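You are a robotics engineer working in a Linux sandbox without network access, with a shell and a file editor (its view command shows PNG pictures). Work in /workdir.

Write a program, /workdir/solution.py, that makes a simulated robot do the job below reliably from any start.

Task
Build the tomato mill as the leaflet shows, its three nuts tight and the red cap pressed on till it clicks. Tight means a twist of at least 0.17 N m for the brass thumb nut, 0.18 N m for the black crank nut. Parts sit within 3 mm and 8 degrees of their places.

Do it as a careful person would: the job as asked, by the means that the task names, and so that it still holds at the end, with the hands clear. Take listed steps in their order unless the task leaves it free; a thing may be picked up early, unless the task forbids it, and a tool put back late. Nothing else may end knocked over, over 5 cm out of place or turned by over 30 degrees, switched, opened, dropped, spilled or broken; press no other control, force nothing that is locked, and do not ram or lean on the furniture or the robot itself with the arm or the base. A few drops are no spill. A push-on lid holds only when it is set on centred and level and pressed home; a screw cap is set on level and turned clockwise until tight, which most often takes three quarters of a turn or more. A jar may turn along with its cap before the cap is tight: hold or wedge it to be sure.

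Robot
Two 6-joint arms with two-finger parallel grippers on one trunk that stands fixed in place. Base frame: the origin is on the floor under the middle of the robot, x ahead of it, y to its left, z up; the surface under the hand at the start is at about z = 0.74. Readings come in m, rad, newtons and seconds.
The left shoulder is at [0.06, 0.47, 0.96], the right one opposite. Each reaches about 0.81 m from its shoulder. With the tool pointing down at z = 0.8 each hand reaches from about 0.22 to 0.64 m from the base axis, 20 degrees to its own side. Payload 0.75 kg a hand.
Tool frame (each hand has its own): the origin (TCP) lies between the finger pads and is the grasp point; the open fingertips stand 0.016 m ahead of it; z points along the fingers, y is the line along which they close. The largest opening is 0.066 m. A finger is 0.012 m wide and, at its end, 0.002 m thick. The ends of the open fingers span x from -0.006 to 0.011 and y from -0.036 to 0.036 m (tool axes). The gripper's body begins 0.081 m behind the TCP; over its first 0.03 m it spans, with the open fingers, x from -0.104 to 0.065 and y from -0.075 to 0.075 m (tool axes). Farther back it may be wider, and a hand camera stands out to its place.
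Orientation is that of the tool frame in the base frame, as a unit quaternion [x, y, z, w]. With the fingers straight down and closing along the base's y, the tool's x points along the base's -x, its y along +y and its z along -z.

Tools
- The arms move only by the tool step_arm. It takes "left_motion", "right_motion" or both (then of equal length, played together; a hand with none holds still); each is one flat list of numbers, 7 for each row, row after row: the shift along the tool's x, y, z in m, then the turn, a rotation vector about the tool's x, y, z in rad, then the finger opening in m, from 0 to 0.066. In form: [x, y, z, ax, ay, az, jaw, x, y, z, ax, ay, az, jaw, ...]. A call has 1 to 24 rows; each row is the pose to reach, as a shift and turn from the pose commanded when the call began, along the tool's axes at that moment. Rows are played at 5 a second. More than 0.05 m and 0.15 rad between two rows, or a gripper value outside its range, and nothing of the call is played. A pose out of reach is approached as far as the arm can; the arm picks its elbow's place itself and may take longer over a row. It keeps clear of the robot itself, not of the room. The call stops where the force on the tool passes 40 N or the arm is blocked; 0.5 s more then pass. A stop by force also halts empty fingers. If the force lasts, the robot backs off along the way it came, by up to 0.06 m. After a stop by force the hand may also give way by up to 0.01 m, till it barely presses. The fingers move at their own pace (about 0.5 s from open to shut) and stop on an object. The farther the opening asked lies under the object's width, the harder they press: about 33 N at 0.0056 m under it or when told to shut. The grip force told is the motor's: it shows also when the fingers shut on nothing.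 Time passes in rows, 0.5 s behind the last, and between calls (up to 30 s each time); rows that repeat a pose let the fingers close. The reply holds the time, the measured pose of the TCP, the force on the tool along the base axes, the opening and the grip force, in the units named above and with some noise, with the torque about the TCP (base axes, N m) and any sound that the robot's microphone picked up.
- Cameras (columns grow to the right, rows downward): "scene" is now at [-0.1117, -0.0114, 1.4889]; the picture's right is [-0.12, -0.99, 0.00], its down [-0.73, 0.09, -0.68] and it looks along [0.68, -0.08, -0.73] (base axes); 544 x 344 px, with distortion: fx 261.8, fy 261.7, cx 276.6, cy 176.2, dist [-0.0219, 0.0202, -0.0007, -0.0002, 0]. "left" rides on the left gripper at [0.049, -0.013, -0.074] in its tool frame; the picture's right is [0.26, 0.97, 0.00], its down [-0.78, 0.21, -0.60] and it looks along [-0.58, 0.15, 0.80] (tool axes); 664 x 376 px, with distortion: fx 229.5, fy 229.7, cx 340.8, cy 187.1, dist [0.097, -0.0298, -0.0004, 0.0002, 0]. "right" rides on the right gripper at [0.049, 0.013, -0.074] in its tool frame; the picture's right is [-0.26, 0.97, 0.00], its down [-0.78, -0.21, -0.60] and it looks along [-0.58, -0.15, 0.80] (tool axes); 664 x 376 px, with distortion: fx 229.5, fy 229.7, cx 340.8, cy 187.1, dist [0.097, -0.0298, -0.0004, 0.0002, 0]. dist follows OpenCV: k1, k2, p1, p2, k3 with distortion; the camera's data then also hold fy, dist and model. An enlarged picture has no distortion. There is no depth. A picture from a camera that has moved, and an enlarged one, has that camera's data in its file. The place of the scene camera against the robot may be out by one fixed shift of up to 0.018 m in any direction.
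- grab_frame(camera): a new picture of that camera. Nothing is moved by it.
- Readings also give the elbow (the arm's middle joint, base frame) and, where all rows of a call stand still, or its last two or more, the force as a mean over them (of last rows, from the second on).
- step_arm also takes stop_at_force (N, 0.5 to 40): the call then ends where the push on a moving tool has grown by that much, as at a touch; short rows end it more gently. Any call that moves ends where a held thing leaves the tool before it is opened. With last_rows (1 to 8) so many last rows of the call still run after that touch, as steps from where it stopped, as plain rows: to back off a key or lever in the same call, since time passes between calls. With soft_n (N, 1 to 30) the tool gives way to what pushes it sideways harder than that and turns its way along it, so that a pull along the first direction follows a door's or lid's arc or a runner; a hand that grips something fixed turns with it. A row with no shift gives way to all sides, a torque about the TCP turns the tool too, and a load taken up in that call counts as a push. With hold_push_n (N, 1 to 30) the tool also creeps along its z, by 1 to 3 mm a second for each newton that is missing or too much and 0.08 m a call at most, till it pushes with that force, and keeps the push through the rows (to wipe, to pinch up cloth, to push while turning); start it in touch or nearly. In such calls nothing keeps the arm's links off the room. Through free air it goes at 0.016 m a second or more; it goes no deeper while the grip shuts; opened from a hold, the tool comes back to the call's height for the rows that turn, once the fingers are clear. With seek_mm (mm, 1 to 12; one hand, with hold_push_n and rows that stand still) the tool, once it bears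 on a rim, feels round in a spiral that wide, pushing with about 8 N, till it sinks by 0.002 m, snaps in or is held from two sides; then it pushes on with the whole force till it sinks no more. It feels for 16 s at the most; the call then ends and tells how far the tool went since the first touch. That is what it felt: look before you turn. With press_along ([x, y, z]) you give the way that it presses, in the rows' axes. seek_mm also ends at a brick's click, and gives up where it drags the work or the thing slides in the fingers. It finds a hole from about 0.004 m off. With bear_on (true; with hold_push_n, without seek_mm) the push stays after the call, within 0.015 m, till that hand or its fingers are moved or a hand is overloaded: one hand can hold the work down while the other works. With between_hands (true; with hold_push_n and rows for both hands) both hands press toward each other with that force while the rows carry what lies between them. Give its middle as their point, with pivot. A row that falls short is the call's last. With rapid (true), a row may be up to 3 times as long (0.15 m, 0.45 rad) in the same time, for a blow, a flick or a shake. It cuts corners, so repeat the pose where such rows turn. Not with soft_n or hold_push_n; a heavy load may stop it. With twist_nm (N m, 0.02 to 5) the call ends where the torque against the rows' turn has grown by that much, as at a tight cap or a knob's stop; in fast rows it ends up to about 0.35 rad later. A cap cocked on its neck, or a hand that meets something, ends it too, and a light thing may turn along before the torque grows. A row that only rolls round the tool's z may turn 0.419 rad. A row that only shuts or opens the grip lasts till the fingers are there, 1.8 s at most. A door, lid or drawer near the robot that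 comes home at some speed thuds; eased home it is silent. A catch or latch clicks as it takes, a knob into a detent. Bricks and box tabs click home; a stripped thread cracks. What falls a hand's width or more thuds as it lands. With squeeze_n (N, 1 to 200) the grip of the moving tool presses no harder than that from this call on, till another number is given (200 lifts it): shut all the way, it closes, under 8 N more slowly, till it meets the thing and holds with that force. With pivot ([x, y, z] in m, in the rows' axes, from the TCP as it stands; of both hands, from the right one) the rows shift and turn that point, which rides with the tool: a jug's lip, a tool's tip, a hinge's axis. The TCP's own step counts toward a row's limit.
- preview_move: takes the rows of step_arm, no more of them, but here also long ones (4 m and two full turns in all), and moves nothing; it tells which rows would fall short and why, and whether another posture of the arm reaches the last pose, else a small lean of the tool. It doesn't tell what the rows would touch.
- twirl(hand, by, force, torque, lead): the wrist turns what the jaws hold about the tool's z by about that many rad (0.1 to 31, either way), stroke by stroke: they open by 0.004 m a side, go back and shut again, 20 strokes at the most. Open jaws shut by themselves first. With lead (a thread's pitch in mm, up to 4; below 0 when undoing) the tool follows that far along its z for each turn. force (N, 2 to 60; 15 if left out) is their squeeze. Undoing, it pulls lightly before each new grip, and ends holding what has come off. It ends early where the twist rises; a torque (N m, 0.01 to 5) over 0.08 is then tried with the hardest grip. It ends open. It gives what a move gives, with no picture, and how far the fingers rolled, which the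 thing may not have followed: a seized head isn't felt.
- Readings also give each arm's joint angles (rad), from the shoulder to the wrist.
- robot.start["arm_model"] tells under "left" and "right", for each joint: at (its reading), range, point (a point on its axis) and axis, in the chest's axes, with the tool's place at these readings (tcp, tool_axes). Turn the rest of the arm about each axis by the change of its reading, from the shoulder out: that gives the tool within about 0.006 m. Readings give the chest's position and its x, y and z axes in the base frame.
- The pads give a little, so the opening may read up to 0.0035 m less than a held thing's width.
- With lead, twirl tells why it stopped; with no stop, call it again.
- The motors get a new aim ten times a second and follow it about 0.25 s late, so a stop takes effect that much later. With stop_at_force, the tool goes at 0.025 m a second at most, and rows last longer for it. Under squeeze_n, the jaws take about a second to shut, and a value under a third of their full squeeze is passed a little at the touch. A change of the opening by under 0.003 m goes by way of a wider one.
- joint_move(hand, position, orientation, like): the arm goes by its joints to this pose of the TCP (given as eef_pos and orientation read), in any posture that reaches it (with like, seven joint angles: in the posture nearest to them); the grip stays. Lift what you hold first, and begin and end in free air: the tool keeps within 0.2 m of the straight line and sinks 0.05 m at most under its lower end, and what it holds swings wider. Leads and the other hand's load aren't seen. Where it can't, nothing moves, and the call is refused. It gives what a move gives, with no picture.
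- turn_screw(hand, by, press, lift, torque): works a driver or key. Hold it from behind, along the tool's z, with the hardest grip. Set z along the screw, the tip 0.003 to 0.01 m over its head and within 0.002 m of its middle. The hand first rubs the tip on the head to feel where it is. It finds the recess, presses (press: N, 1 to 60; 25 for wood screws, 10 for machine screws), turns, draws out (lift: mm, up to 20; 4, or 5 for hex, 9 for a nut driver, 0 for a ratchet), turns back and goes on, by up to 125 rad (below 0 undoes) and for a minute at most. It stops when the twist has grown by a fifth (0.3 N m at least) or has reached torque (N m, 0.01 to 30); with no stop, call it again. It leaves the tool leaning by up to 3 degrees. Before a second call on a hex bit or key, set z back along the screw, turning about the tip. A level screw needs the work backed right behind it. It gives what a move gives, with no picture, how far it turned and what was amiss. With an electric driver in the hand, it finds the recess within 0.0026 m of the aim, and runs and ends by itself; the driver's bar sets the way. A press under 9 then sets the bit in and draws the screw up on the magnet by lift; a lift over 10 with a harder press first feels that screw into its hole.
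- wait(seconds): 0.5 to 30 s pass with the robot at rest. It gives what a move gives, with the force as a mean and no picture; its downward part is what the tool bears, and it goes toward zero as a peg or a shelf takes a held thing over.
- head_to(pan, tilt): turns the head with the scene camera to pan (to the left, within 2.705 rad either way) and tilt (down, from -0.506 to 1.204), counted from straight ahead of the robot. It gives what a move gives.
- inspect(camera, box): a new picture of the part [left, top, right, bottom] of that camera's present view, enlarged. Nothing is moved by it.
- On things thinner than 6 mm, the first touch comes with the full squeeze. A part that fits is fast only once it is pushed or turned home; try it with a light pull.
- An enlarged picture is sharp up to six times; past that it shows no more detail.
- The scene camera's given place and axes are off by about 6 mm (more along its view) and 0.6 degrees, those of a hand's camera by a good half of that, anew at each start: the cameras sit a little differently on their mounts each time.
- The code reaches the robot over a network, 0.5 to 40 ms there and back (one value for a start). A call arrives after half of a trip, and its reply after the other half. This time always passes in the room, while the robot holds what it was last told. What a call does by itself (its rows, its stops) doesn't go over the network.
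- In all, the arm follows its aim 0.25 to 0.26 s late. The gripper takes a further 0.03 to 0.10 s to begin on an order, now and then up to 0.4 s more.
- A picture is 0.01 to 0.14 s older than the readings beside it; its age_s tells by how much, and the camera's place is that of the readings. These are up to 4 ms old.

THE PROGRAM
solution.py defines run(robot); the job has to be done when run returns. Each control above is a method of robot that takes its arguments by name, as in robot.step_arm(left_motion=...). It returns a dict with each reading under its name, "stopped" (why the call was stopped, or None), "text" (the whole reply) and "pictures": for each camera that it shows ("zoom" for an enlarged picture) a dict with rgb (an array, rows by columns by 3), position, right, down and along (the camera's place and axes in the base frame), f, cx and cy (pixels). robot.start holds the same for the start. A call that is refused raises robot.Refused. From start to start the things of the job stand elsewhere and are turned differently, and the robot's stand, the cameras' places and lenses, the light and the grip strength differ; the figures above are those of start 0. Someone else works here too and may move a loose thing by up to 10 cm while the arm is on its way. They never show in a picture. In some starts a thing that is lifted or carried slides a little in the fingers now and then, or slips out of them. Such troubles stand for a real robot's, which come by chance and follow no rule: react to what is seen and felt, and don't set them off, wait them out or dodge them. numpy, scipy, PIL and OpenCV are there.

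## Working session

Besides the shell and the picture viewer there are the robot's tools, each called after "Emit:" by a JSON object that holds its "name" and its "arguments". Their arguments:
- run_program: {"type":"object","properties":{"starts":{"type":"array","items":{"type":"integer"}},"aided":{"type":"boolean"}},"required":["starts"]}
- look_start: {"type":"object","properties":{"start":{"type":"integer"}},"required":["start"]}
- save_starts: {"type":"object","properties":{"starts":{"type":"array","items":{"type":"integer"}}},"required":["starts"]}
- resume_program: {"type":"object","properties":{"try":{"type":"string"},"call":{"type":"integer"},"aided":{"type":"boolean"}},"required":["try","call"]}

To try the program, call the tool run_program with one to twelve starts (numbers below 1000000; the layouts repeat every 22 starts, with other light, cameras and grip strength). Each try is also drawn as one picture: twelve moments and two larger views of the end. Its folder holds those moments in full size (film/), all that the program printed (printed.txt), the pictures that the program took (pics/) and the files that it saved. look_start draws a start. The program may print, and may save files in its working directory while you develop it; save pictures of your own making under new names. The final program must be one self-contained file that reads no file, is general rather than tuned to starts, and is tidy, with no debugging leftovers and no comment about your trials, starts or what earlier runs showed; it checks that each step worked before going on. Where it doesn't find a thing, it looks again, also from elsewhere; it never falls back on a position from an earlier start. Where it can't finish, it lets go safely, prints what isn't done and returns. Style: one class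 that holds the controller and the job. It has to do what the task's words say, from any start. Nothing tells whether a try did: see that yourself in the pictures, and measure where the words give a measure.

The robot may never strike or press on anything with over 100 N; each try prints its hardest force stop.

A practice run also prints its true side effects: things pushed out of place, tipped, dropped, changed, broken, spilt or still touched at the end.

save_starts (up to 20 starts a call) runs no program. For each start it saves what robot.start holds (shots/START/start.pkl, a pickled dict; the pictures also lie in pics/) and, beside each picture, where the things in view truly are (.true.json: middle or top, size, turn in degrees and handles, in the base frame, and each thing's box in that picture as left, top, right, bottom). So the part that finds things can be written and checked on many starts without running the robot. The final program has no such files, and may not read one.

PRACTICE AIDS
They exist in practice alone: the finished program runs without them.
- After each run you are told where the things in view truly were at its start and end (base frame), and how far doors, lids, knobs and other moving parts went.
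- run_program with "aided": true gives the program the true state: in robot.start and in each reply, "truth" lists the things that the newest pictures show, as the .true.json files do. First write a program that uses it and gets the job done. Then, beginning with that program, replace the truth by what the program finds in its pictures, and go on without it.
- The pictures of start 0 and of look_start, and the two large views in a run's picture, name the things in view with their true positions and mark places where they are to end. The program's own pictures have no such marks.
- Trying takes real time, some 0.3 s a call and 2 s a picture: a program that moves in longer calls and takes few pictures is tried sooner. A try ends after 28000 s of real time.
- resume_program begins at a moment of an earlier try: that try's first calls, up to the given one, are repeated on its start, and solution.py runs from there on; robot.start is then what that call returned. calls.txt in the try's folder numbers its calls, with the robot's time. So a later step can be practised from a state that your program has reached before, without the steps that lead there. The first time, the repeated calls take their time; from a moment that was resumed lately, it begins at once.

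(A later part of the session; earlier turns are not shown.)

```bash
cd /workdir; cat src/i_plan.py src/j_move.py
```

```text
    # ------------------------------------------------------------ planning

    def balls(self, hand, q, opening, load=None):
        """Balls (x, y, z, radius) that cover an arm from the elbow on, and a load given in the tool's frame."""
        finger = FINGER_BALLS + [0, opening / 2, 0, 0]
        balls = np.vstack([finger, finger * [1, -1, 1, 1], BODY_BALLS] + [load] * (load is not None))
        elbow, wrist = chain(hand, q)[2][2:4]
        return np.vstack([np.c_[apply(self.tool(hand, q), balls[:, :3]), balls[:, 3]],
                          np.c_[np.linspace(wrist, elbow, 7), np.full(7, 0.045)]])

    def obstacles(self, without=None, site=None):
        """Kind and pose of all parts but one; with a site, as they will be when that one's turn comes."""
        poses = {part.name: part.pose for part in self.lying() if part is not without}
        if site is not None:
            names = list(PARTS)
            poses.update({name: site @ shift(built_place(name)) for name in names[:names.index(without.name)]
                          if not self.parts[name].mounted})
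        return [(PARTS[name], T) for name, T in poses.items()]

    def clearance(self, hand, path, opening, obstacles, load=None, other=None):
        """For each posture of a path, the gap between the arm and the room, the obstacles and other balls."""
        balls = np.array([self.balls(hand, q, opening, load) for q in path])
        P, r = balls[..., :3].reshape(-1, 3), balls[..., 3].ravel()
        gap = np.min([distance(shape, P) for shape in self.furniture] + [P[:, 2] - TABLE], axis=0) - r
        for kind, T in obstacles:
            near = norm(P - middle_of(kind, T)) - r < girth(kind) + 0.04
            if near.any():
                gap[near] = np.minimum(gap[near], distance(SHAPES[kind], apply(inv(T), P[near])) - r[near])
        near = np.zeros(len(P), bool) if other is None else norm(P - other[-10, :3]) < 0.3
        if near.any():
            gap[near] = np.minimum(gap[near], (norm(P[near, None] - other[:, :3]) - other[:, 3]).min(axis=1) - r[near])
        return (gap * nimbleness(r)).reshape(len(path), -1).min(axis=1)

    def route(self, hand, goal):
        """The corners of a clear way through joint space from where the arm is to the goal."""
        arm = self.arms[hand]
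        load, other = None, self.balls(OTHER[hand], self.arms[OTHER[hand]].q, self.arms[OTHER[hand]].opening)
        if arm.held:
            load = part_balls(arm.held.part.shape)
            load[:, :3] = apply(arm.held.pose, load[:, :3])

        def raised(q, k):
            return q + k * (RAISED - q) * [0, 1, 1, 1, 1, 0]

        random = np.random.default_rng(0)
        options = [[]] + [[raised(arm.q, a), raised(goal, b)] for a, b in product((0.3, 0.6, 1.0), repeat=2)]
        options += [[raised(q, random.uniform(0, 1)) + random.normal(0, [0.15, 0.15, 0.15, 0.2, 0.3, 0.6])
                     for q in (arm.q, goal)] for _ in range(40)]
        best = np.inf, None
        for count, vias in enumerate(options):
            if best[0] < 0.2 + 0.03 * count:
                break
            corners = [arm.q] + [np.clip(q, JOINT_LOW, JOINT_HIGH) for q in vias] + [goal]
            path = [arm.q] + self.in_steps(hand, corners, 0.018)
            gaps = self.clearance(hand, path, arm.opening, self.obstacles(), load, other)
            steps = np.arange(len(path))
            wanted = np.minimum(0.03, np.minimum(gaps[0] + 0.003 * steps, gaps[-1] + 0.003 * steps[::-1]))
            cost = 0.003 * len(path) + np.sum((np.maximum(wanted - gaps, 0) / 0.012) ** 2)
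            if cost < best[0] and np.all(gaps > np.minimum(wanted, 0.012) - 0.006):
                best = cost, corners
        if best[1] is None:
            raise Trouble('the %s arm finds no clear way' % hand)
        return best[1]

    def ease(self, hand, places, ways, height):
        """Postures and their cost for each place of a part and each of the grasps ways.

        The hand has to come from the stand-off and to hold the part at the given height above its place."""
        T = places[..., None, :, :] @ np.array([grasp.pose for grasp in ways])
        T = np.stack([T, T @ shift(-STAND_OFF * Z), shift(height * Z) @ T], axis=-3)
        offsets, flex, base, tip, _ = np.split(self.arms[hand].error, ERROR_GROUPS)
        paths = inverse(hand, shift(-base) @ T @ shift(-tip)) - offsets - flex * joint_loads(hand, RAISED)
        return paths, posture_cost(paths).max(axis=-1)

    def crowding(self, hand, path, opening, obstacles, kind, T):
        """The cost of the room that a hand lacks along a path that begins at a part with the pose T."""
        gap = self.clearance(hand, path[:1], opening, [(kind, T)] + obstacles)[0]
        if gap > 0.004:
            gap = min(gap, self.clearance(hand, path[1:], opening, obstacles).min())
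        return 3 * max(0.0, 1 - gap / 0.015) ** 2 if gap > 0.004 else np.inf

    def best_place(self, hand, grasp, kind, places, paths, costs, obstacles):
        """The cost and the pose of that one of a part's like poses at which a grasp works best."""
        least, place = np.inf, None
        for i in np.argsort(costs):
            if costs[i] < least - 0.1:
                cost = costs[i] + self.crowding(hand, paths[i], grasp.opening, obstacles, kind, places[i])
                least, place = (cost, places[i]) if cost < least else (least, place)
        return least, place

    def transfer(self, part, source, target, final, obstacles):
        """The best way for one hand to carry a part to a place on the table or, if final, in the mill; or None."""
        ways, period = [grasp for grasp in grasps(part.kind) if grasp.final or not final], KINDS[part.kind].turn
        ends, options, best = (source @ spins(period), target @ spins(min(period, np.pi) * final)), [], None
        for hand in SIDE:
            eased = (self.ease(hand, ends[0], ways, LIFT),
                     self.ease(hand, ends[1], ways, SEATS[part.name].clear * MM if final else LIFT))
            options += [(grasp.cost + sum(cost[:, i].min() for _, cost in eased), hand, grasp,
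                         [(paths[:, i], cost[:, i]) for paths, cost in eased]) for i, grasp in enumerate(ways)]
        for hope, hand, grasp, eased in sorted(options, key=lambda option: option[0]):
            if hope >= (best.cost - 0.2 if best else np.inf):
                break
            second, end = self.best_place(hand, grasp, part.kind, ends[1], *eased[1], obstacles)
            if end is not None:
                first, start = self.best_place(hand, grasp, part.kind, ends[0], *eased[0], obstacles)
                if grasp.cost + first + second < (best.cost if best else np.inf):
                    best = Transfer(grasp.cost + first + second, hand,
                                    grasp._replace(pose=inv(source) @ start @ grasp.pose),
                                    inv(target) @ end @ inv(start) @ source)
        return best

    def gap_to(self, part, a, b):
        """How far a part's footprint lies from the stretches between the points a and b."""
        points = np.linspace(*spine(part.kind, part.pose), 7)
        return np.min([gap_to_line(p, a, b) for p in points], axis=0) - KINDS[part.kind].half_width

    def stand_sweep(self, goals):
        """The stand's spine at some moments of its way to one or many goals."""
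        now = self.parts['stand'].pose
        return [spine('stand', now + t * (goals - now)) for t in np.linspace(0, 1, 5)]

    def in_the_way(self, part, goals):
        """Whether a part lies where the stand has to pass, or too near its goal to be taken from there."""
        sweep = self.stand_sweep(goals)
        gaps = [self.gap_to(part, a, b) - KINDS['stand'].half_width for a, b in sweep]
        moves = norm(sweep[0][0] - sweep[-1][0]) + norm(sweep[0][1] - sweep[-1][1]) > 0.012
        return moves & (np.min(gaps, axis=0) < 0.012)

    def choose_site(self):
        """The pose for the stand, within the arms' reach from above, that takes the least work to get to."""
        now = self.parts['stand'].pose
        sites = np.array([shift([x, y, 0]) @ now @ spin(a) for x in np.arange(-26, 9) * 0.01
                          for y in np.arange(-30, 31) * 0.01 for a in np.arange(-10, 11) * 0.1])
        sites = sites[(workability(sites) > 0.012) & (np.min(spine('stand', sites), axis=0)[:, 0] > 0.27)]
        work = sum(norm((sites - now) @ [s * STUD * MM, 0, 0, 1]) for s in (1, -1)) / 0.1
        moves = {}
        for part, name in product(self.lying(), SEATS):
            if name == part.name or part.kind == PARTS[name] == 'brass':
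                gain = HAND * np.sin(min(0.6, max(grasp.tilt for grasp in grasps(part.kind) if grasp.final)))
                need = []
                for hand in SIDE:
                    serves = norm((sites @ np.r_[built_place(name), 1] - np.r_[shoulder(hand), 1])[:, :2]) < 0.54 + gain
                    far = norm((part.pose[:3, 3] - shoulder(hand))[:2])
                    need.append(np.where(serves, (far > 0.575 + gain) + 2.5 * (far > 0.72), 9))
                moves[part.name, name] = np.maximum(np.min(need, axis=0), self.in_the_way(part, sites))
        first, second = (name for name in SEATS if PARTS[name] == 'brass')
        work += sum(count for (name, _), count in moves.items() if PARTS[name] != 'brass')
        work += np.minimum(moves[first, first] + moves[second, second], moves[first, second] + moves[second, first])
        return sites[work.argmin()]

    def mounting(self, part, source, site):
        """The best way to mount a part from a pose on the table, once its turn has come; or None."""
        goal = self.seat(part) if self.parts[SEATS[part.name].support].mounted else site @ shift(built_place(part.name))
        return self.transfer(part, source, goal, True, self.obstacles(part, site))

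    def choose_spot(self, part, site):
        """A move to a free place on the table, from which the part can be mounted or at least passed on."""
        kind, seat = KINDS[part.kind], SEATS[part.name]
        radius = kind.radius + kind.middle
        spots = np.array([shift([x, y, TABLE]) for x in np.arange(0.215 + radius, 0.62, 0.025)
                          for y in np.arange(-0.6, 0.57, 0.025)])
        room = np.min([distance(shape, spots[:, :3, 3] + 0.01 * Z) for shape in self.furniture]
                      + [norm(spots[:, :2, 3] - p[:2]) + radius - 0.025 for p in [part.pose[:3, 3]] + part.visited]
                      + [gap_to_line(spots[:, :2, 3], *spine(other.kind, other.pose)) - KINDS[other.kind].half_width
                         for other in self.lying() if other is not part], axis=0) - radius
        spots, room = spots[room > 0.012], room[room > 0.012]
        swept = np.min([gap_to_line(spots[:, :2, 3], a, b) for a, b in self.stand_sweep(site)], axis=0)
        swept = swept < KINDS['stand'].half_width + radius + 0.02
        ways, seats = grasps(part.kind), site @ shift(built_place(part.name)) @ spins(min(kind.turn, np.pi))
        now, later = self.obstacles(part), self.obstacles(part, site)
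        give, take, detour = [], [], []
        for hand in SIDE:
            there = self.ease(hand, spots[:, None] @ spins(np.pi / 4), ways, LIFT)[1].min(axis=1)
            there += [grasp.cost for grasp in ways]
            give.append((there + self.ease(hand, part.pose @ spins(kind.turn), ways, LIFT)[1].min(axis=0)).min(axis=1))
            paths, costs = self.ease(hand, seats, ways, seat.clear * MM)
            mount = [self.best_place(hand, grasp, part.kind, seats, paths[:, i], costs[:, i], later)[0]
                     if grasp.final else np.inf for i, grasp in enumerate(ways)]
            take.append((there + mount).min(axis=1) + np.where(swept, np.inf, 0))
            detour.append(10 + min(mount) + np.minimum(3 * there.min(axis=1), 10)
                          + 10 * norm(spots[:, :2, 3] - shoulder(hand)[:2]))
        detour = np.min(detour, axis=0)
        extra = 2 * np.maximum(0, 1 - room / 0.04) + 2 * norm(spots[:, :2, 3] - part.pose[:2, 3])
        hope = np.min(give, axis=0) + np.minimum(np.min(take, axis=0), detour) + extra
        best, tried = (np.inf, None, None), []
        for i in np.argsort(hope):
            if hope[i] + 0.3 * len(tried) >= best[0] or len(tried) == 30:
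                break
            if all(norm(spots[i, :3, 3] - other) > 0.03 for other in tried):
                tried.append(spots[i, :3, 3])
                first = self.transfer(part, part.pose, spots[i], False, now)
                if first:
                    second = not swept[i] and self.mounting(part, spots[i] @ first.turn, site)
                    cost = first.cost + (second.cost if second else detour[i]) + extra[i]
                    best = (cost, first, spots[i] @ first.turn) if cost < best[0] else best
        return best

    def choose_drag(self, site):
        """The best next pull on one of the stand's posts toward a site: hand, grasp and the shift."""
        stand, best = self.parts['stand'], (np.inf, None)
        for s in (1, -1):
            post = shift([s * STUD * MM, 0, 0])
            left = ((site - stand.pose) @ post)[:3, 3]
            by = left * min(1.0, 0.1 / (norm(left) + 1e-9))
            ways = [Grasp(post @ pinch((0, 0, height), azimuth, tilt, depth=10), 0.0148, 0.036, tilt, False,
                          (height - 45) / 50 + (tilt - 0.75) ** 2)
                    for height in (50, 75) for azimuth in np.arange(24) * np.pi / 12 for tilt in (0.65, 0.8, 0.95)]
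            places = np.array([shift(t * by) @ stand.pose for t in (0, 0.33, 0.67, 1.1)])
            for hand in SIDE:
                paths, costs = self.ease(hand, places, ways, 0)
                costs = costs.max(axis=0) + [grasp.cost for grasp in ways] - 8 * norm(left) / max(
                    norm((site - stand.pose) @ [k * STUD * MM, 0, 0, 1]) for k in (1, -1))
                for i in np.argsort(costs):
                    if costs[i] < best[0]:
                        cost = costs[i] + self.crowding(hand, np.vstack(paths[:, i, :2]), ways[i].opening,
                                                        self.obstacles(stand), 'stand', stand.pose)
                        best = (cost, (hand, ways[i], by)) if cost < best[0] else best
        if best[1] is None:
            raise Trouble('no hand can pull the stand')
        return best[1]

    # ------------------------------------------------------------ moving

    def play(self, hand, path, push=np.zeros(3), learn=True, **options):
        """Leads a hand through a list of joint readings; each aim lies beyond by the sag and the friction."""
        arm = self.arms[hand]
        aims, last, way = [arm.aim], arm.q, np.zeros(6)
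        for q in path:
            if q is not last:
                way, before = np.sign(q - last) * (np.abs(q - last) > 2e-4), last
            last, aim = q, q + (np.c_[self.loads(hand, q, push), np.ones(6), way] * arm.drive).sum(axis=1)
            step = twist(forward(hand, aims[-1]), forward(hand, aim))
            aims += list(np.linspace(aims[-1], aim, int(max(norm(step[:3]) / 0.046, norm(step[3:]) / 0.14)) + 2)[1:])
        first = arm.q
        for i in range(1, len(aims), 24):
            back = inv(forward(hand, arm.aim))
            steps = [back @ forward(hand, aim) for aim in aims[i:i + 24]]
            rows = [float(value) for T in steps for value in (*T[:3, 3], *rotvec(T[:3, :3]), arm.jaw)]
            reply = self.read(self.robot.step_arm(**{hand + '_motion': rows}, **options))
            arm.aim = arm.q if reply['stopped'] else aims[i:i + 24][-1]
            if reply['stopped']:
                return reply
        if learn:
            self.learn_drive(hand, way, np.abs(arm.q - first) < 4e-4)
        return reply

    def learn_drive(self, hand, way, stuck):
        """Refines each moved joint's sag and friction from how far it came to rest short of its aim."""
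        arm = self.arms[hand]
        terms = np.c_[self.loads(hand, arm.q), np.ones(6), way]
        lag = arm.aim - arm.q + way * stuck * 1.5e-3
        for j in np.flatnonzero(way):
            doubt = arm.drive_doubt[j] + DRIVE_DRIFT
            gain = doubt @ terms[j] / (terms[j] @ doubt @ terms[j] + DRIVE_NOISE[j] ** 2)
            arm.drive[j] += gain * (lag[j] - terms[j] @ arm.drive[j])
            arm.drive_doubt[j] = doubt - np.outer(gain, terms[j] @ doubt)
        arm.drive[:, 2] = np.clip(arm.drive[:, 2], 0, 0.025)

    def in_steps(self, hand, corners, pace):
        """Joint readings along straight joint moves between corners, with the tool at most pace apart."""
        path = []
        for a, b in zip(corners, corners[1:]):
            T = [forward(hand, q) for q in np.linspace(a, b, 4)]
            steps = np.array([twist(A, B) for A, B in zip(T, T[1:])])
            path += list(np.linspace(a, b, int(3 * max(norm(steps[:, :3]).max() / pace,
                                                       norm(steps[:, 3:]).max() / 0.13)) + 2)[1:])
        return path

    def run_through(self, hand, path, **options):
        """Plays a path that should meet nothing."""
        reply = self.play(hand, path + path[-1:], **options)
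        if reply['stopped']:
            raise Trouble('the %s arm was stopped: %s' % (hand, reply['stopped']))

    def follow(self, hand, corners):
        self.run_through(hand, self.in_steps(hand, corners, 0.025 if self.arms[hand].held else 0.04))

    def reachable(self, hand, T):
        q = self.joints(hand, T)
        if q is None:
            raise Trouble('the %s arm cannot reach %s' % (hand, T[:3, 3].round(3)))
        return q

    def travel(self, hand, goal):
        """Takes the tool to a pose by a planned way, with the other arm out of the way."""
        self.follow(hand, self.route(hand, self.reachable(hand, goal)))

    def park(self, hand):
        if np.abs(self.arms[hand].q - PARKED).max() > 0.1:
            self.follow(hand, self.route(hand, PARKED))

    def line(self, hand, goal, pace):
        """Joint readings that lead the tool straight to a pose."""
        start = self.tool(hand)
        way = twist(start, goal)
        count = int(max(norm(way[:3]) / pace, norm(way[3:]) / 0.08)) + 1
        return [self.reachable(hand, nudged(start, way * (i + 1) / count)) for i in range(count)]

    def glide(self, hand, goal, pace=0.01, **options):
        self.run_through(hand, self.line(hand, goal, pace), **options)

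    def loosen(self, hand):
        """Rocks every joint a little, which teaches the controller their friction."""
        for sign in (1, 1, -1, -1, 1, -1):
            self.play(hand, [self.arms[hand].q + sign * 0.008 * np.array([1, 1, -1, 1, 1, 1])] * 2)

    def miss(self, hand, goal, points):
        """How far the tool is off a goal, in units of the finest steps, and how the joints change that.

        It is counted at points given in the tool's frame, and as a turn."""
        T = self.tool(hand)
        A = np.vstack([lever(T[:3, 3], p)[:3] / FINE[:3, None] / len(points) ** 0.5 for p in apply(T, points)]
                      + [np.eye(6)[3:] / FINE[3:, None]])
        return A @ twist(T, goal), A @ jacobian(hand, self.arms[hand].q + self.arms[hand].error[:6])

    def correction(self, hand, goal, points):
        """Joint readings nearer to a goal; small errors are left to the wrist, which sticks the least."""
        miss, J = self.miss(hand, goal, points)
        options = []
        for large in product((0, 1), repeat=3):
            used = J * [*large, 1, 1, 1]
            step = np.linalg.solve(used.T @ used + 400 * np.eye(6), used.T @ miss)
            options.append((norm(miss - used @ step) ** 2 + 2.5 * sum(large), self.arms[hand].q + step))
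        return min(options, key=lambda option: option[0])[1]

    def settle(self, hand, goal, slack, points=(PADS,)):
        """Brings the tool to a nearby pose in free air, within slack times the finest steps it can make."""
        for _ in range(8):
            if np.abs(self.miss(hand, goal, points)[0]).max() < slack:
                return
            self.play(hand, [self.correction(hand, goal, points)] * 2)

    def set_jaw(self, hand, opening):
        self.arms[hand].jaw = float(np.clip(opening, 0, OPEN))
        return self.read(self.robot.step_arm(**{hand + '_motion': [0, 0, 0, 0, 0, 0, self.arms[hand].jaw]}))
```

```bash
cd /workdir; cat src/k_hands.py src/m_job.py; cat dev/ed.py mont.py dev/data.py; cat dev/p1.py dev/pp.sh
```

```text
    # ------------------------------------------------------------ taking and placing

    def pick(self, part, hand, grasp):
        """Takes a part and lifts it."""
        arm = self.arms[hand]
        self.park(OTHER[hand])
        self.set_jaw(hand, grasp.opening)
        self.travel(hand, part.pose @ grasp.pose @ shift(-STAND_OFF * Z))
        expected = part.pose
        if not self.look_at(hand, part, 0.02) or norm(twist(expected, part.pose)[:3]) > 0.008:
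            raise Moved('the %s is not where it was' % part.name)
        self.observe_all(self.snap(hand))
        self.glide(hand, part.pose @ grasp.pose @ shift(-0.02 * Z))
        if not self.look_at(hand, part):
            raise Moved('the %s is not where it was' % part.name)
        self.settle(hand, part.pose @ grasp.pose @ shift(-0.012 * Z), 4)
        self.glide(hand, part.pose @ grasp.pose, 0.004)
        self.settle(hand, part.pose @ grasp.pose, 2.5)
        self.set_jaw(hand, 0)
        if not grasp.width - 0.005 < arm.opening < grasp.width + 0.004:
            raise Trouble('the fingers closed to %.4f m on the %s' % (arm.opening, part.name))
        # Closing centres the part between the pads and turns a flat one along them.
        seen, planned = inv(self.tool(hand)) @ part.pose, inv(grasp.pose)
        move = twist(planned @ shift(apply(grasp.pose, PADS)), seen @ shift(apply(grasp.pose, PADS)))
        arm.held = SimpleNamespace(part=part, pose=nudged(planned, move * [1, 0, 1, 0, 1, 0], PADS), width=arm.opening)
        part.pose, part.mounted = None, False
        self.glide(hand, shift(LIFT * Z) @ self.tool(hand), 0.006)

    def let_go(self, hand, opening):
        """Opens the fingers; gives the pose at which they left the part."""
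        arm = self.arms[hand]
        T = self.tool(hand) @ arm.held.pose
        self.set_jaw(hand, opening)
        arm.held = None
        return T

    def withdraw(self, hand):
        self.glide(hand, self.tool(hand) @ shift(-STAND_OFF * Z), 0.007)

    def look_at_held(self, hand):
        held = self.arms[hand].held
        picture = self.snap(hand, middle_of(held.part.kind, self.tool(hand) @ held.pose), girth(held.part.kind) + 0.015)
        if not self.measure_held(hand, picture):
            raise Trouble('the %s does not show in the fingers' % held.part.name)
        return picture

    def over(self, hand, target, height):
        """The tool's pose that holds its part at a height above a target."""
        return shift(height * Z) @ target @ inv(self.arms[hand].held.pose)

    def height(self, hand, target):
        return (self.tool(hand) @ self.arms[hand].held.pose)[2, 3] - target[2, 3]

    def put_down(self, hand, target, opening):
        """Stands the held part on the table."""
        part = self.arms[hand].held.part
        self.travel(hand, self.over(hand, target, LIFT))
        self.look_at_held(hand)
        self.glide(hand, self.over(hand, target, 0.003), 0.006)
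        self.glide(hand, self.over(hand, target, -0.001), 0.002, push=-1.0 * Z, learn=False)
        self.lay(part, self.let_go(hand, opening), 2)
        self.withdraw(hand)
        if not self.look_at(hand, part):
            raise Moved('the %s did not stay where it was put' % part.name)

    def seat(self, part):
        """The pose in which a part belongs in the mill."""
        seat = SEATS[part.name]
        support = self.parts[seat.support].pose
        yaw = heading((self.parts['stand'].pose if part.kind == 'rotor' else support)[:3, 0])
        return pose(rot_z(yaw), support[:3, 3] + rot_z(yaw) @ np.array(seat.place) * MM)

    def look_at_seat(self, hand):
        """Measures the held part and the mill beneath it."""
        part = self.arms[hand].held.part
        close = self.look_at_held(hand)
        pictures = [close] if girth(part.kind) > 0.04 else [self.snap(hand), close]
        for picture in pictures:
            for other in self.lying():
                if other.mounted:
                    self.observe(picture, other)

    def insert(self, hand, turn):
        """Lowers the held part into its seat."""
        part = self.arms[hand].held.part
        seat = SEATS[part.name]
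        entry = seat.entry * MM

        def goal(height):
            return self.over(hand, self.seat(part) @ turn, height)

        self.travel(hand, goal(seat.clear * MM))
        self.look_at_seat(hand)
        self.glide(hand, goal(entry + 0.008), 0.005)
        self.look_at_seat(hand)
        points = apply(self.arms[hand].held.pose, np.array(seat.points) * MM)
        self.settle(hand, goal(entry + 0.004), 2.5, points)
        self.settle(hand, goal(entry + 0.002), 1.5, points)
        return goal, points

    # ------------------------------------------------------------ the job

    def move_aside(self, part, site):
        """Moves a part to a better place on the table, if there is a way to."""
        _, plan, spot = self.choose_spot(part, site)
        if plan:
            part.visited.append(part.pose[:3, 3])
            self.pick(part, plan.hand, plan.grasp)
            self.put_down(plan.hand, spot, plan.grasp.opening)
        return plan is not None

    def drag_stand(self, site):
        """Pulls the stand some way toward a site by one of its posts."""
        stand = self.parts['stand']
        hand, grasp, by = self.choose_drag(site)
        self.take_hold(stand, hand, grasp)
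        start, post = self.tool(hand), apply(stand.pose @ grasp.pose, PADS)
        self.run_through(hand, self.line(hand, shift(by) @ start, 0.005), push=STAND_FRICTION * unit(by), learn=False)
        self.play(hand, [self.arms[hand].q] * 2, learn=False)
        moved = (self.tool(hand) - start)[:3, 3] * [1, 1, 0]
        self.set_jaw(hand, grasp.opening)
        # The far post stays about where it was.
        lever_arm = 2 * (post - stand.pose[:3, 3])
        turn = wrap(heading(lever_arm + moved) - heading(lever_arm))
        self.lay(stand, nudged(stand.pose, np.r_[moved, 0, 0, turn], post), 8)
        self.withdraw(hand)
        self.regain(stand, hand)

    def handy(self, part, site):
        plan = self.mounting(part, part.pose, site)
        return plan is not None and plan.cost < 8

    def lay_out(self):
        """Brings the stand within the arms' reach, and each part to where it can be mounted from."""
        stand = self.parts['stand']
        site = stand.pose if workability(stand.pose) > 0.01 and False else self.choose_site()
        self.pair_nuts(site)
        awkward = [part for part in self.lying() if part is not stand and not self.handy(part, site)]
        for _ in range(30):
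            arrived = workability(stand.pose) > 0 and max(
                norm((stand.pose - site) @ [s * STUD * MM, 0, 0, 1]) for s in (1, -1)) < 0.015
            site = stand.pose if arrived else site
            blocking = [part for part in self.lying() if part is not stand and self.in_the_way(part, site)]
            moved = next((part for part in blocking + awkward
                          if len(part.visited) < 3 and self.move_aside(part, site)), None)
            if moved:
                awkward = [part for part in awkward if part is not moved] + [moved] * (not self.handy(moved, site))
            elif arrived:
                stand.mounted = True
                return
            else:
                self.drag_stand(site)
        raise Trouble('the stand does not come within reach')

    def fetch(self, part):
        """Takes a part in a grasp that it can be mounted with, by way of the table if need be."""
        site = self.parts['stand'].pose
        for moves in range(4):
            plan = self.mounting(part, part.pose, site)
            if plan and (plan.cost < 10 or moves):
                self.pick(part, plan.hand, plan.grasp)
                return plan
            if not self.move_aside(part, site):
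                break
        raise Trouble('there is no way to bring the %s to the mill' % part.name)

    def pair_nuts(self, site):
        """Gives each stud the brass nut that lies nearer to its side."""
        one, two = (part for part in self.parts.values() if part.kind == 'brass')
        if (one.pose - two.pose)[1, 3] * site[1, 0] < 0:
            one.pose, two.pose, one.slot, two.slot = two.pose, one.pose, two.slot, one.slot

def edit(p,*pairs):
    p='/workdir/src/'+p if '/' not in p else p
    s=open(p).read()
    for a,b in zip(pairs[::2],pairs[1::2]):
        assert s.count(a)==1,(p,s.count(a),a)
        s=s.replace(a,b)
    open(p,'w').write(s)
def between(p,a,b,new):
    """replace from the start of a up to (not including) b; b=None: to the end"""
    p='/workdir/src/'+p if '/' not in p else p
    s=open(p).read(); i=s.index(a); j=len(s) if b is None else s.index(b,i+1)
    open(p,'w').write(s[:i]+new+s[j:])
import sys, cv2, numpy as np
def mont(files, out, cols=2, scale=1.0, label=True):
    ims=[cv2.imread(f) if isinstance(f,str) else f for f in files]
    ims=[cv2.resize(i,None,fx=scale,fy=scale,interpolation=cv2.INTER_CUBIC if scale>1 else cv2.INTER_AREA) for i in ims]
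    h=max(i.shape[0] for i in ims); w=max(i.shape[1] for i in ims)
    rows=(len(ims)+cols-1)//cols
    M=np.zeros((rows*h,cols*w,3),np.uint8)
    for k,i in enumerate(ims):
        y,x=k//cols*h,k%cols*w
        M[y:y+i.shape[0],x:x+i.shape[1]]=i
        if label and isinstance(files[k],str): cv2.putText(M,files[k].split('/')[-1][:-4],(x+3,y+12),0,0.4,(0,255,255),1)
    cv2.imwrite(out,M)
if __name__=='__main__':
    mont(sys.argv[4:],sys.argv[1],int(sys.argv[2]),float(sys.argv[3]))
import sys,pickle,json,glob; sys.path.insert(0,'/workdir/dev'); sys.path.insert(0,'/workdir')
from mill import *
import mill
from mont import mont
np.set_printoptions(linewidth=220,suppress=True,precision=2)
NAMES={'tomato mill stand':'stand','sauce bowl':'bowl','mill hopper':'hopper','sieve disc':'sieve','mill rotor':'rotor','mill bridge':'bridge','mill crank':'crank','wooden grip':'grip','brass thumb nut':'brass','black crank nut':'black','red grip cap':'cap'}
def truth_parts(things):
    out=[]
    for t in things:
        if t['name'] in NAMES:
            n=NAMES[t['name']]; T=pose(rot_z(np.radians(t['yaw'])),[*t['centre'][:2],0.74])
            if n=='crank': T=T@shift([-0.0275,0,0])
            out.append((n,T))
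    return out
def survey(s):
    D=pickle.load(open(f'/workdir/runs/011_start{s}/survey.pkl','rb')); P=[]
    for d in D['pics']:
        p=make_picture(d['rgb'],d['f'],d['centre'],d['eye']); vars(p).update(d); p.screens=[]; P.append(p)
    return P,truth_parts(D['truth']),D
STARTS=[1,2,4,6,7,8,9,11,12,13,14,15]
def draw(pic,bodies,screens=(),scale=2,crop=None,pixels=4,colour=(255,255,0),im=None):
    if im is None: im=cv2.resize(pic.rgb[:,:,::-1],None,fx=scale,fy=scale,interpolation=cv2.INTER_CUBIC)
    if not bodies: return im
    P,uv,n=outline(pic,bodies,screens,pixels)
    for p in (uv+0.5)*scale-0.5: cv2.circle(im,tuple(np.round(p*16).astype(int).tolist()),10,colour,-1,cv2.LINE_AA,4)
    if crop and len(uv):
        a=np.maximum((uv.min(0)-crop)*scale,0).astype(int); b=((uv.max(0)+crop)*scale).astype(int); im=im[a[1]:b[1],a[0]:b[0]]
    return im
def fitsize(im,w,h):
    k=min(w/im.shape[1],h/im.shape[0]); return cv2.resize(im,None,fx=k,fy=k,interpolation=cv2.INTER_AREA if k<1 else cv2.INTER_CUBIC)
from data import *
import time
START=pickle.load(open('/workdir/shots/0/start.pkl','rb'))
class Sim(MillBuilder):
    def __init__(s,n):
        super().__init__(SimpleNamespace(start=START)); s.out=[]
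        T=json.load(open(glob.glob(f'/workdir/shots/{n}/pics/*scene*.true.json')[0]))['things']; tp=truth_parts(T)
        for part in s.parts.values():
            c=[i for i,(k,G) in enumerate(tp) if k==part.kind]
            part.pose=tp.pop(c[0])[1] if c else shift([0.52,-0.5,TABLE])
        for h in SIDE: s.arms[h].q=PARKED
        if n in STARTS:
            p=survey(n)[0][0]; sort_colours(p); s.furniture.append(leaflet_block(p))
        else: s.furniture.append(block([(x,y,z) for x in (690,800) for y in(-200,200) for z in (740,1020)]))
    def go(s,h,T):
        q=s.reachable(h,T); r=s.route(h,q); s.arms[h].q=q
    def take_hold(s,part,h,g):
        o=OTHER[h]; s.route(o,PARKED); s.arms[o].q=PARKED; s.arms[h].opening=g.opening
        s.go(h,part.pose@g.pose@shift(-STAND_OFF*Z))
    def pick(s,part,h,g):
        s.take_hold(part,h,g); s.arms[h].q=s.reachable(h,shift(LIFT*Z)@part.pose@g.pose); s.arms[h].held=SimpleNamespace(part=part,pose=inv(g.pose)); part.pose=None
        s.out.append('%s%.1f'%(h[0],angle((inv(g.pose))[:3,2],-Z)))
    def put_down(s,h,T,o,up=LIFT):
        a=s.arms[h]; s.go(h,s.over(h,T,up)); a.q=s.reachable(h,s.over(h,T,0)@shift(-STAND_OFF*Z)); a.held.part.pose=T; 
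        if up==LIFT: s.out[-1]+='[%s>%d,%d]'%(a.held.part.kind[:3],T[0,3]*100,T[1,3]*100)
        a.held=None
    def drag_stand(s,site):
        st=s.parts['stand']; h,g,by=s.choose_drag(site); s.take_hold(st,h,g); post=apply(st.pose@g.pose,PADS); L=2*(post-st.pose[:3,3])
        s.arms[h].q=s.reachable(h,shift(by)@st.pose@g.pose@shift(-STAND_OFF*Z))
        st.pose=nudged(st.pose,np.r_[by,0,0,wrap(heading(L+by)-heading(L))],post); s.out.append('DRAG%s%d'%(h[0],norm(by)*100))
if __name__=="__main__":
  for n in [int(a) for a in sys.argv[1:]] or range(20):
      m=Sim(n); t0=time.process_time()
      try:
          a=m.parts['stand'].pose; m.lay_out(); b=m.parts['stand'].pose
          m.out.append('(%d,%d,%d>%d,%d,%d) |'%(*(a[:2,3]*100),np.degrees(heading(a[:,0])),*(b[:2,3]*100),np.degrees(heading(b[:,0]))))
          for name in SEATS:
              part=m.parts[name]; plan=m.fetch(part); m.put_down(plan.hand,m.seat(part)@plan.turn,0,SEATS[name].clear*MM); part.mounted=True; m.out[-1]+=':%s%.0f'%(part.kind[:3],plan.cost)
      except Trouble as e: m.out.append('FAIL '+str(e))
      print(n,' '.join(m.out),'%.0fs'%(time.process_time()-t0),flush=True)
export OMP_NUM_THREADS=1 OPENBLAS_NUM_THREADS=1
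(python p1.py 0 1 2 3 4 5 6 7 8 9 > /tmp/a.txt 2>&1 & python p1.py 10 11 12 13 14 15 16 17 18 19 >/tmp/b.txt 2>&1; wait); cat /tmp/a.txt /tmp/b.txt
```

View /workdir/start0/pics/000_scene.png

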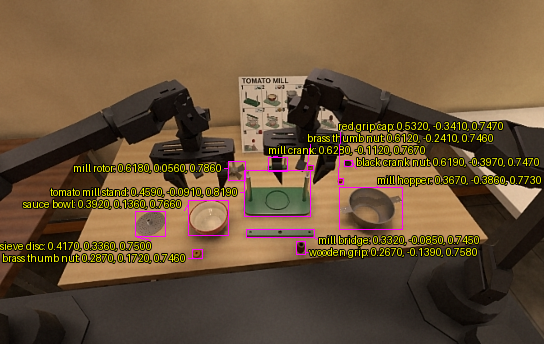

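```bash
cd /workdir; ls -t v | head -50; ls runs/002_start1 runs/003_start0 runs/003_start0/pics | head -60; cat solution.py | head -80
```

```text
a.png
d_stand.png
d_rotor.png
o1.txt
o2.txt
b.png
a2.png
runs/002_start1:
pics

runs/003_start0:
calls.txt
film
film.png
pics
printed.txt
solution.py

runs/003_start0/pics:
000_left.json
000_left.png
000_right.json
000_right.png
000_scene.json
000_scene.png
004_scene.json
004_scene.png
005_zoom.json
005_zoom.png
006_zoom.json
006_zoom.png
007_zoom.json
007_zoom.png
008_zoom.json
008_zoom.png
009_zoom.json
009_zoom.png
010_zoom.json
010_zoom.png
011_zoom.json
011_zoom.png
012_zoom.json
012_zoom.png
013_zoom.json
013_zoom.png
import sys, pickle; sys.path.insert(0,'/workdir/dev')
from mill import *
np.set_printoptions(linewidth=200,suppress=True,precision=1)
def run(robot):
    m=MillBuilder(robot); out=open('out.txt','w'); rng=np.random.default_rng(1); rec=[]
    def P(*a): print(*a,file=out,flush=True)
    def go(h,q):
        path=m.in_steps(h,[m.arms[h].q,q],0.04); r=m.play(h,path+[path[-1]])
    for h in SIDE: go(h,PARKED)
    def raw(h,aim,n=2):
        a=m.arms[h]; T=inv(forward(h,a.aim))@forward(h,aim); q0=a.q; a0=a.aim
        m.read(robot.step_arm(**{h+'_motion':[float(v) for v in (*T[:3,3],*rotvec(T[:3,:3]),0.066)]*n})); a.aim=aim
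    for h,p,tilt,roll in (('right',[0.36,-0.05,0.93],0,0.5),('left',[0.38,0.25,0.95],0.3,-1.0)):
        a=m.arms[h]; T0=pointing(h,np.array(p),tilt,roll); go(h,m.joints(h,T0))
        for k in range(6): m.play(h,[a.q+np.array([1,1,-1,1,1,1])*0.008*(1,1,-1,-1,1,-1)[k]]*2)
        P(a.drive.T*1000)
        for rep in range(3):
          for V in (1,2,3):
            G=shift(rng.normal(0,3,3)*MM)@T0; m.play(h,[m.joints(h,shift(0.012*Z)@G)]*2); m.play(h,[m.joints(h,shift(0.004*Z)@G),m.joints(h,G)]); es=[]
            for it in range(9):
                if it>=6: G=shift(-1.5*MM*Z)@G
                miss=twist(m.tool(h),G); J=jacobian(h,a.q)
                if it<6 and norm(miss[:2])<0.5*MM and abs(miss[2])<1.5*MM: es.append(norm(miss[:2])); continue
                if V==1: m.play(h,[m.correction(h,G)]*2)
                if V==2:
                    d=np.r_[np.linalg.solve(J[:3,:3],miss[:3]),0,0,0]; d*=np.abs(d)>0.7e-3; way=np.sign(d); q0=a.q
                    aim=np.where(way!=0,a.q+d+(np.c_[m.loads(h,a.q),np.ones(6),way]*a.drive).sum(1),a.aim)
                    raw(h,aim); m.learn_drive(h,way,np.abs(a.q-q0)<4e-4)
                if V==3:
                    raw(h,inverse(h,shift(miss[:3])@forward(h,a.aim)))
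                es.append(norm(twist(m.tool(h),G)[:2]))
            rec.append((V,*es)); P(V,np.array(es)*1000,twist(m.tool(h),G)[2:]*1000)
        P(a.drive.T*1000); go(h,PARKED)
    np.save('rec.npy',rec)
```

```bash
cd /workdir; python mont.py v/a.png 3 1 runs/003_start0/pics/00[5-9]_zoom.png runs/003_start0/pics/01[0-3]_zoom.png; python -c "
import cv2; print(cv2.imread('/workdir/v/a.png').shape)"
```

```text
(1038, 1632, 3)
```

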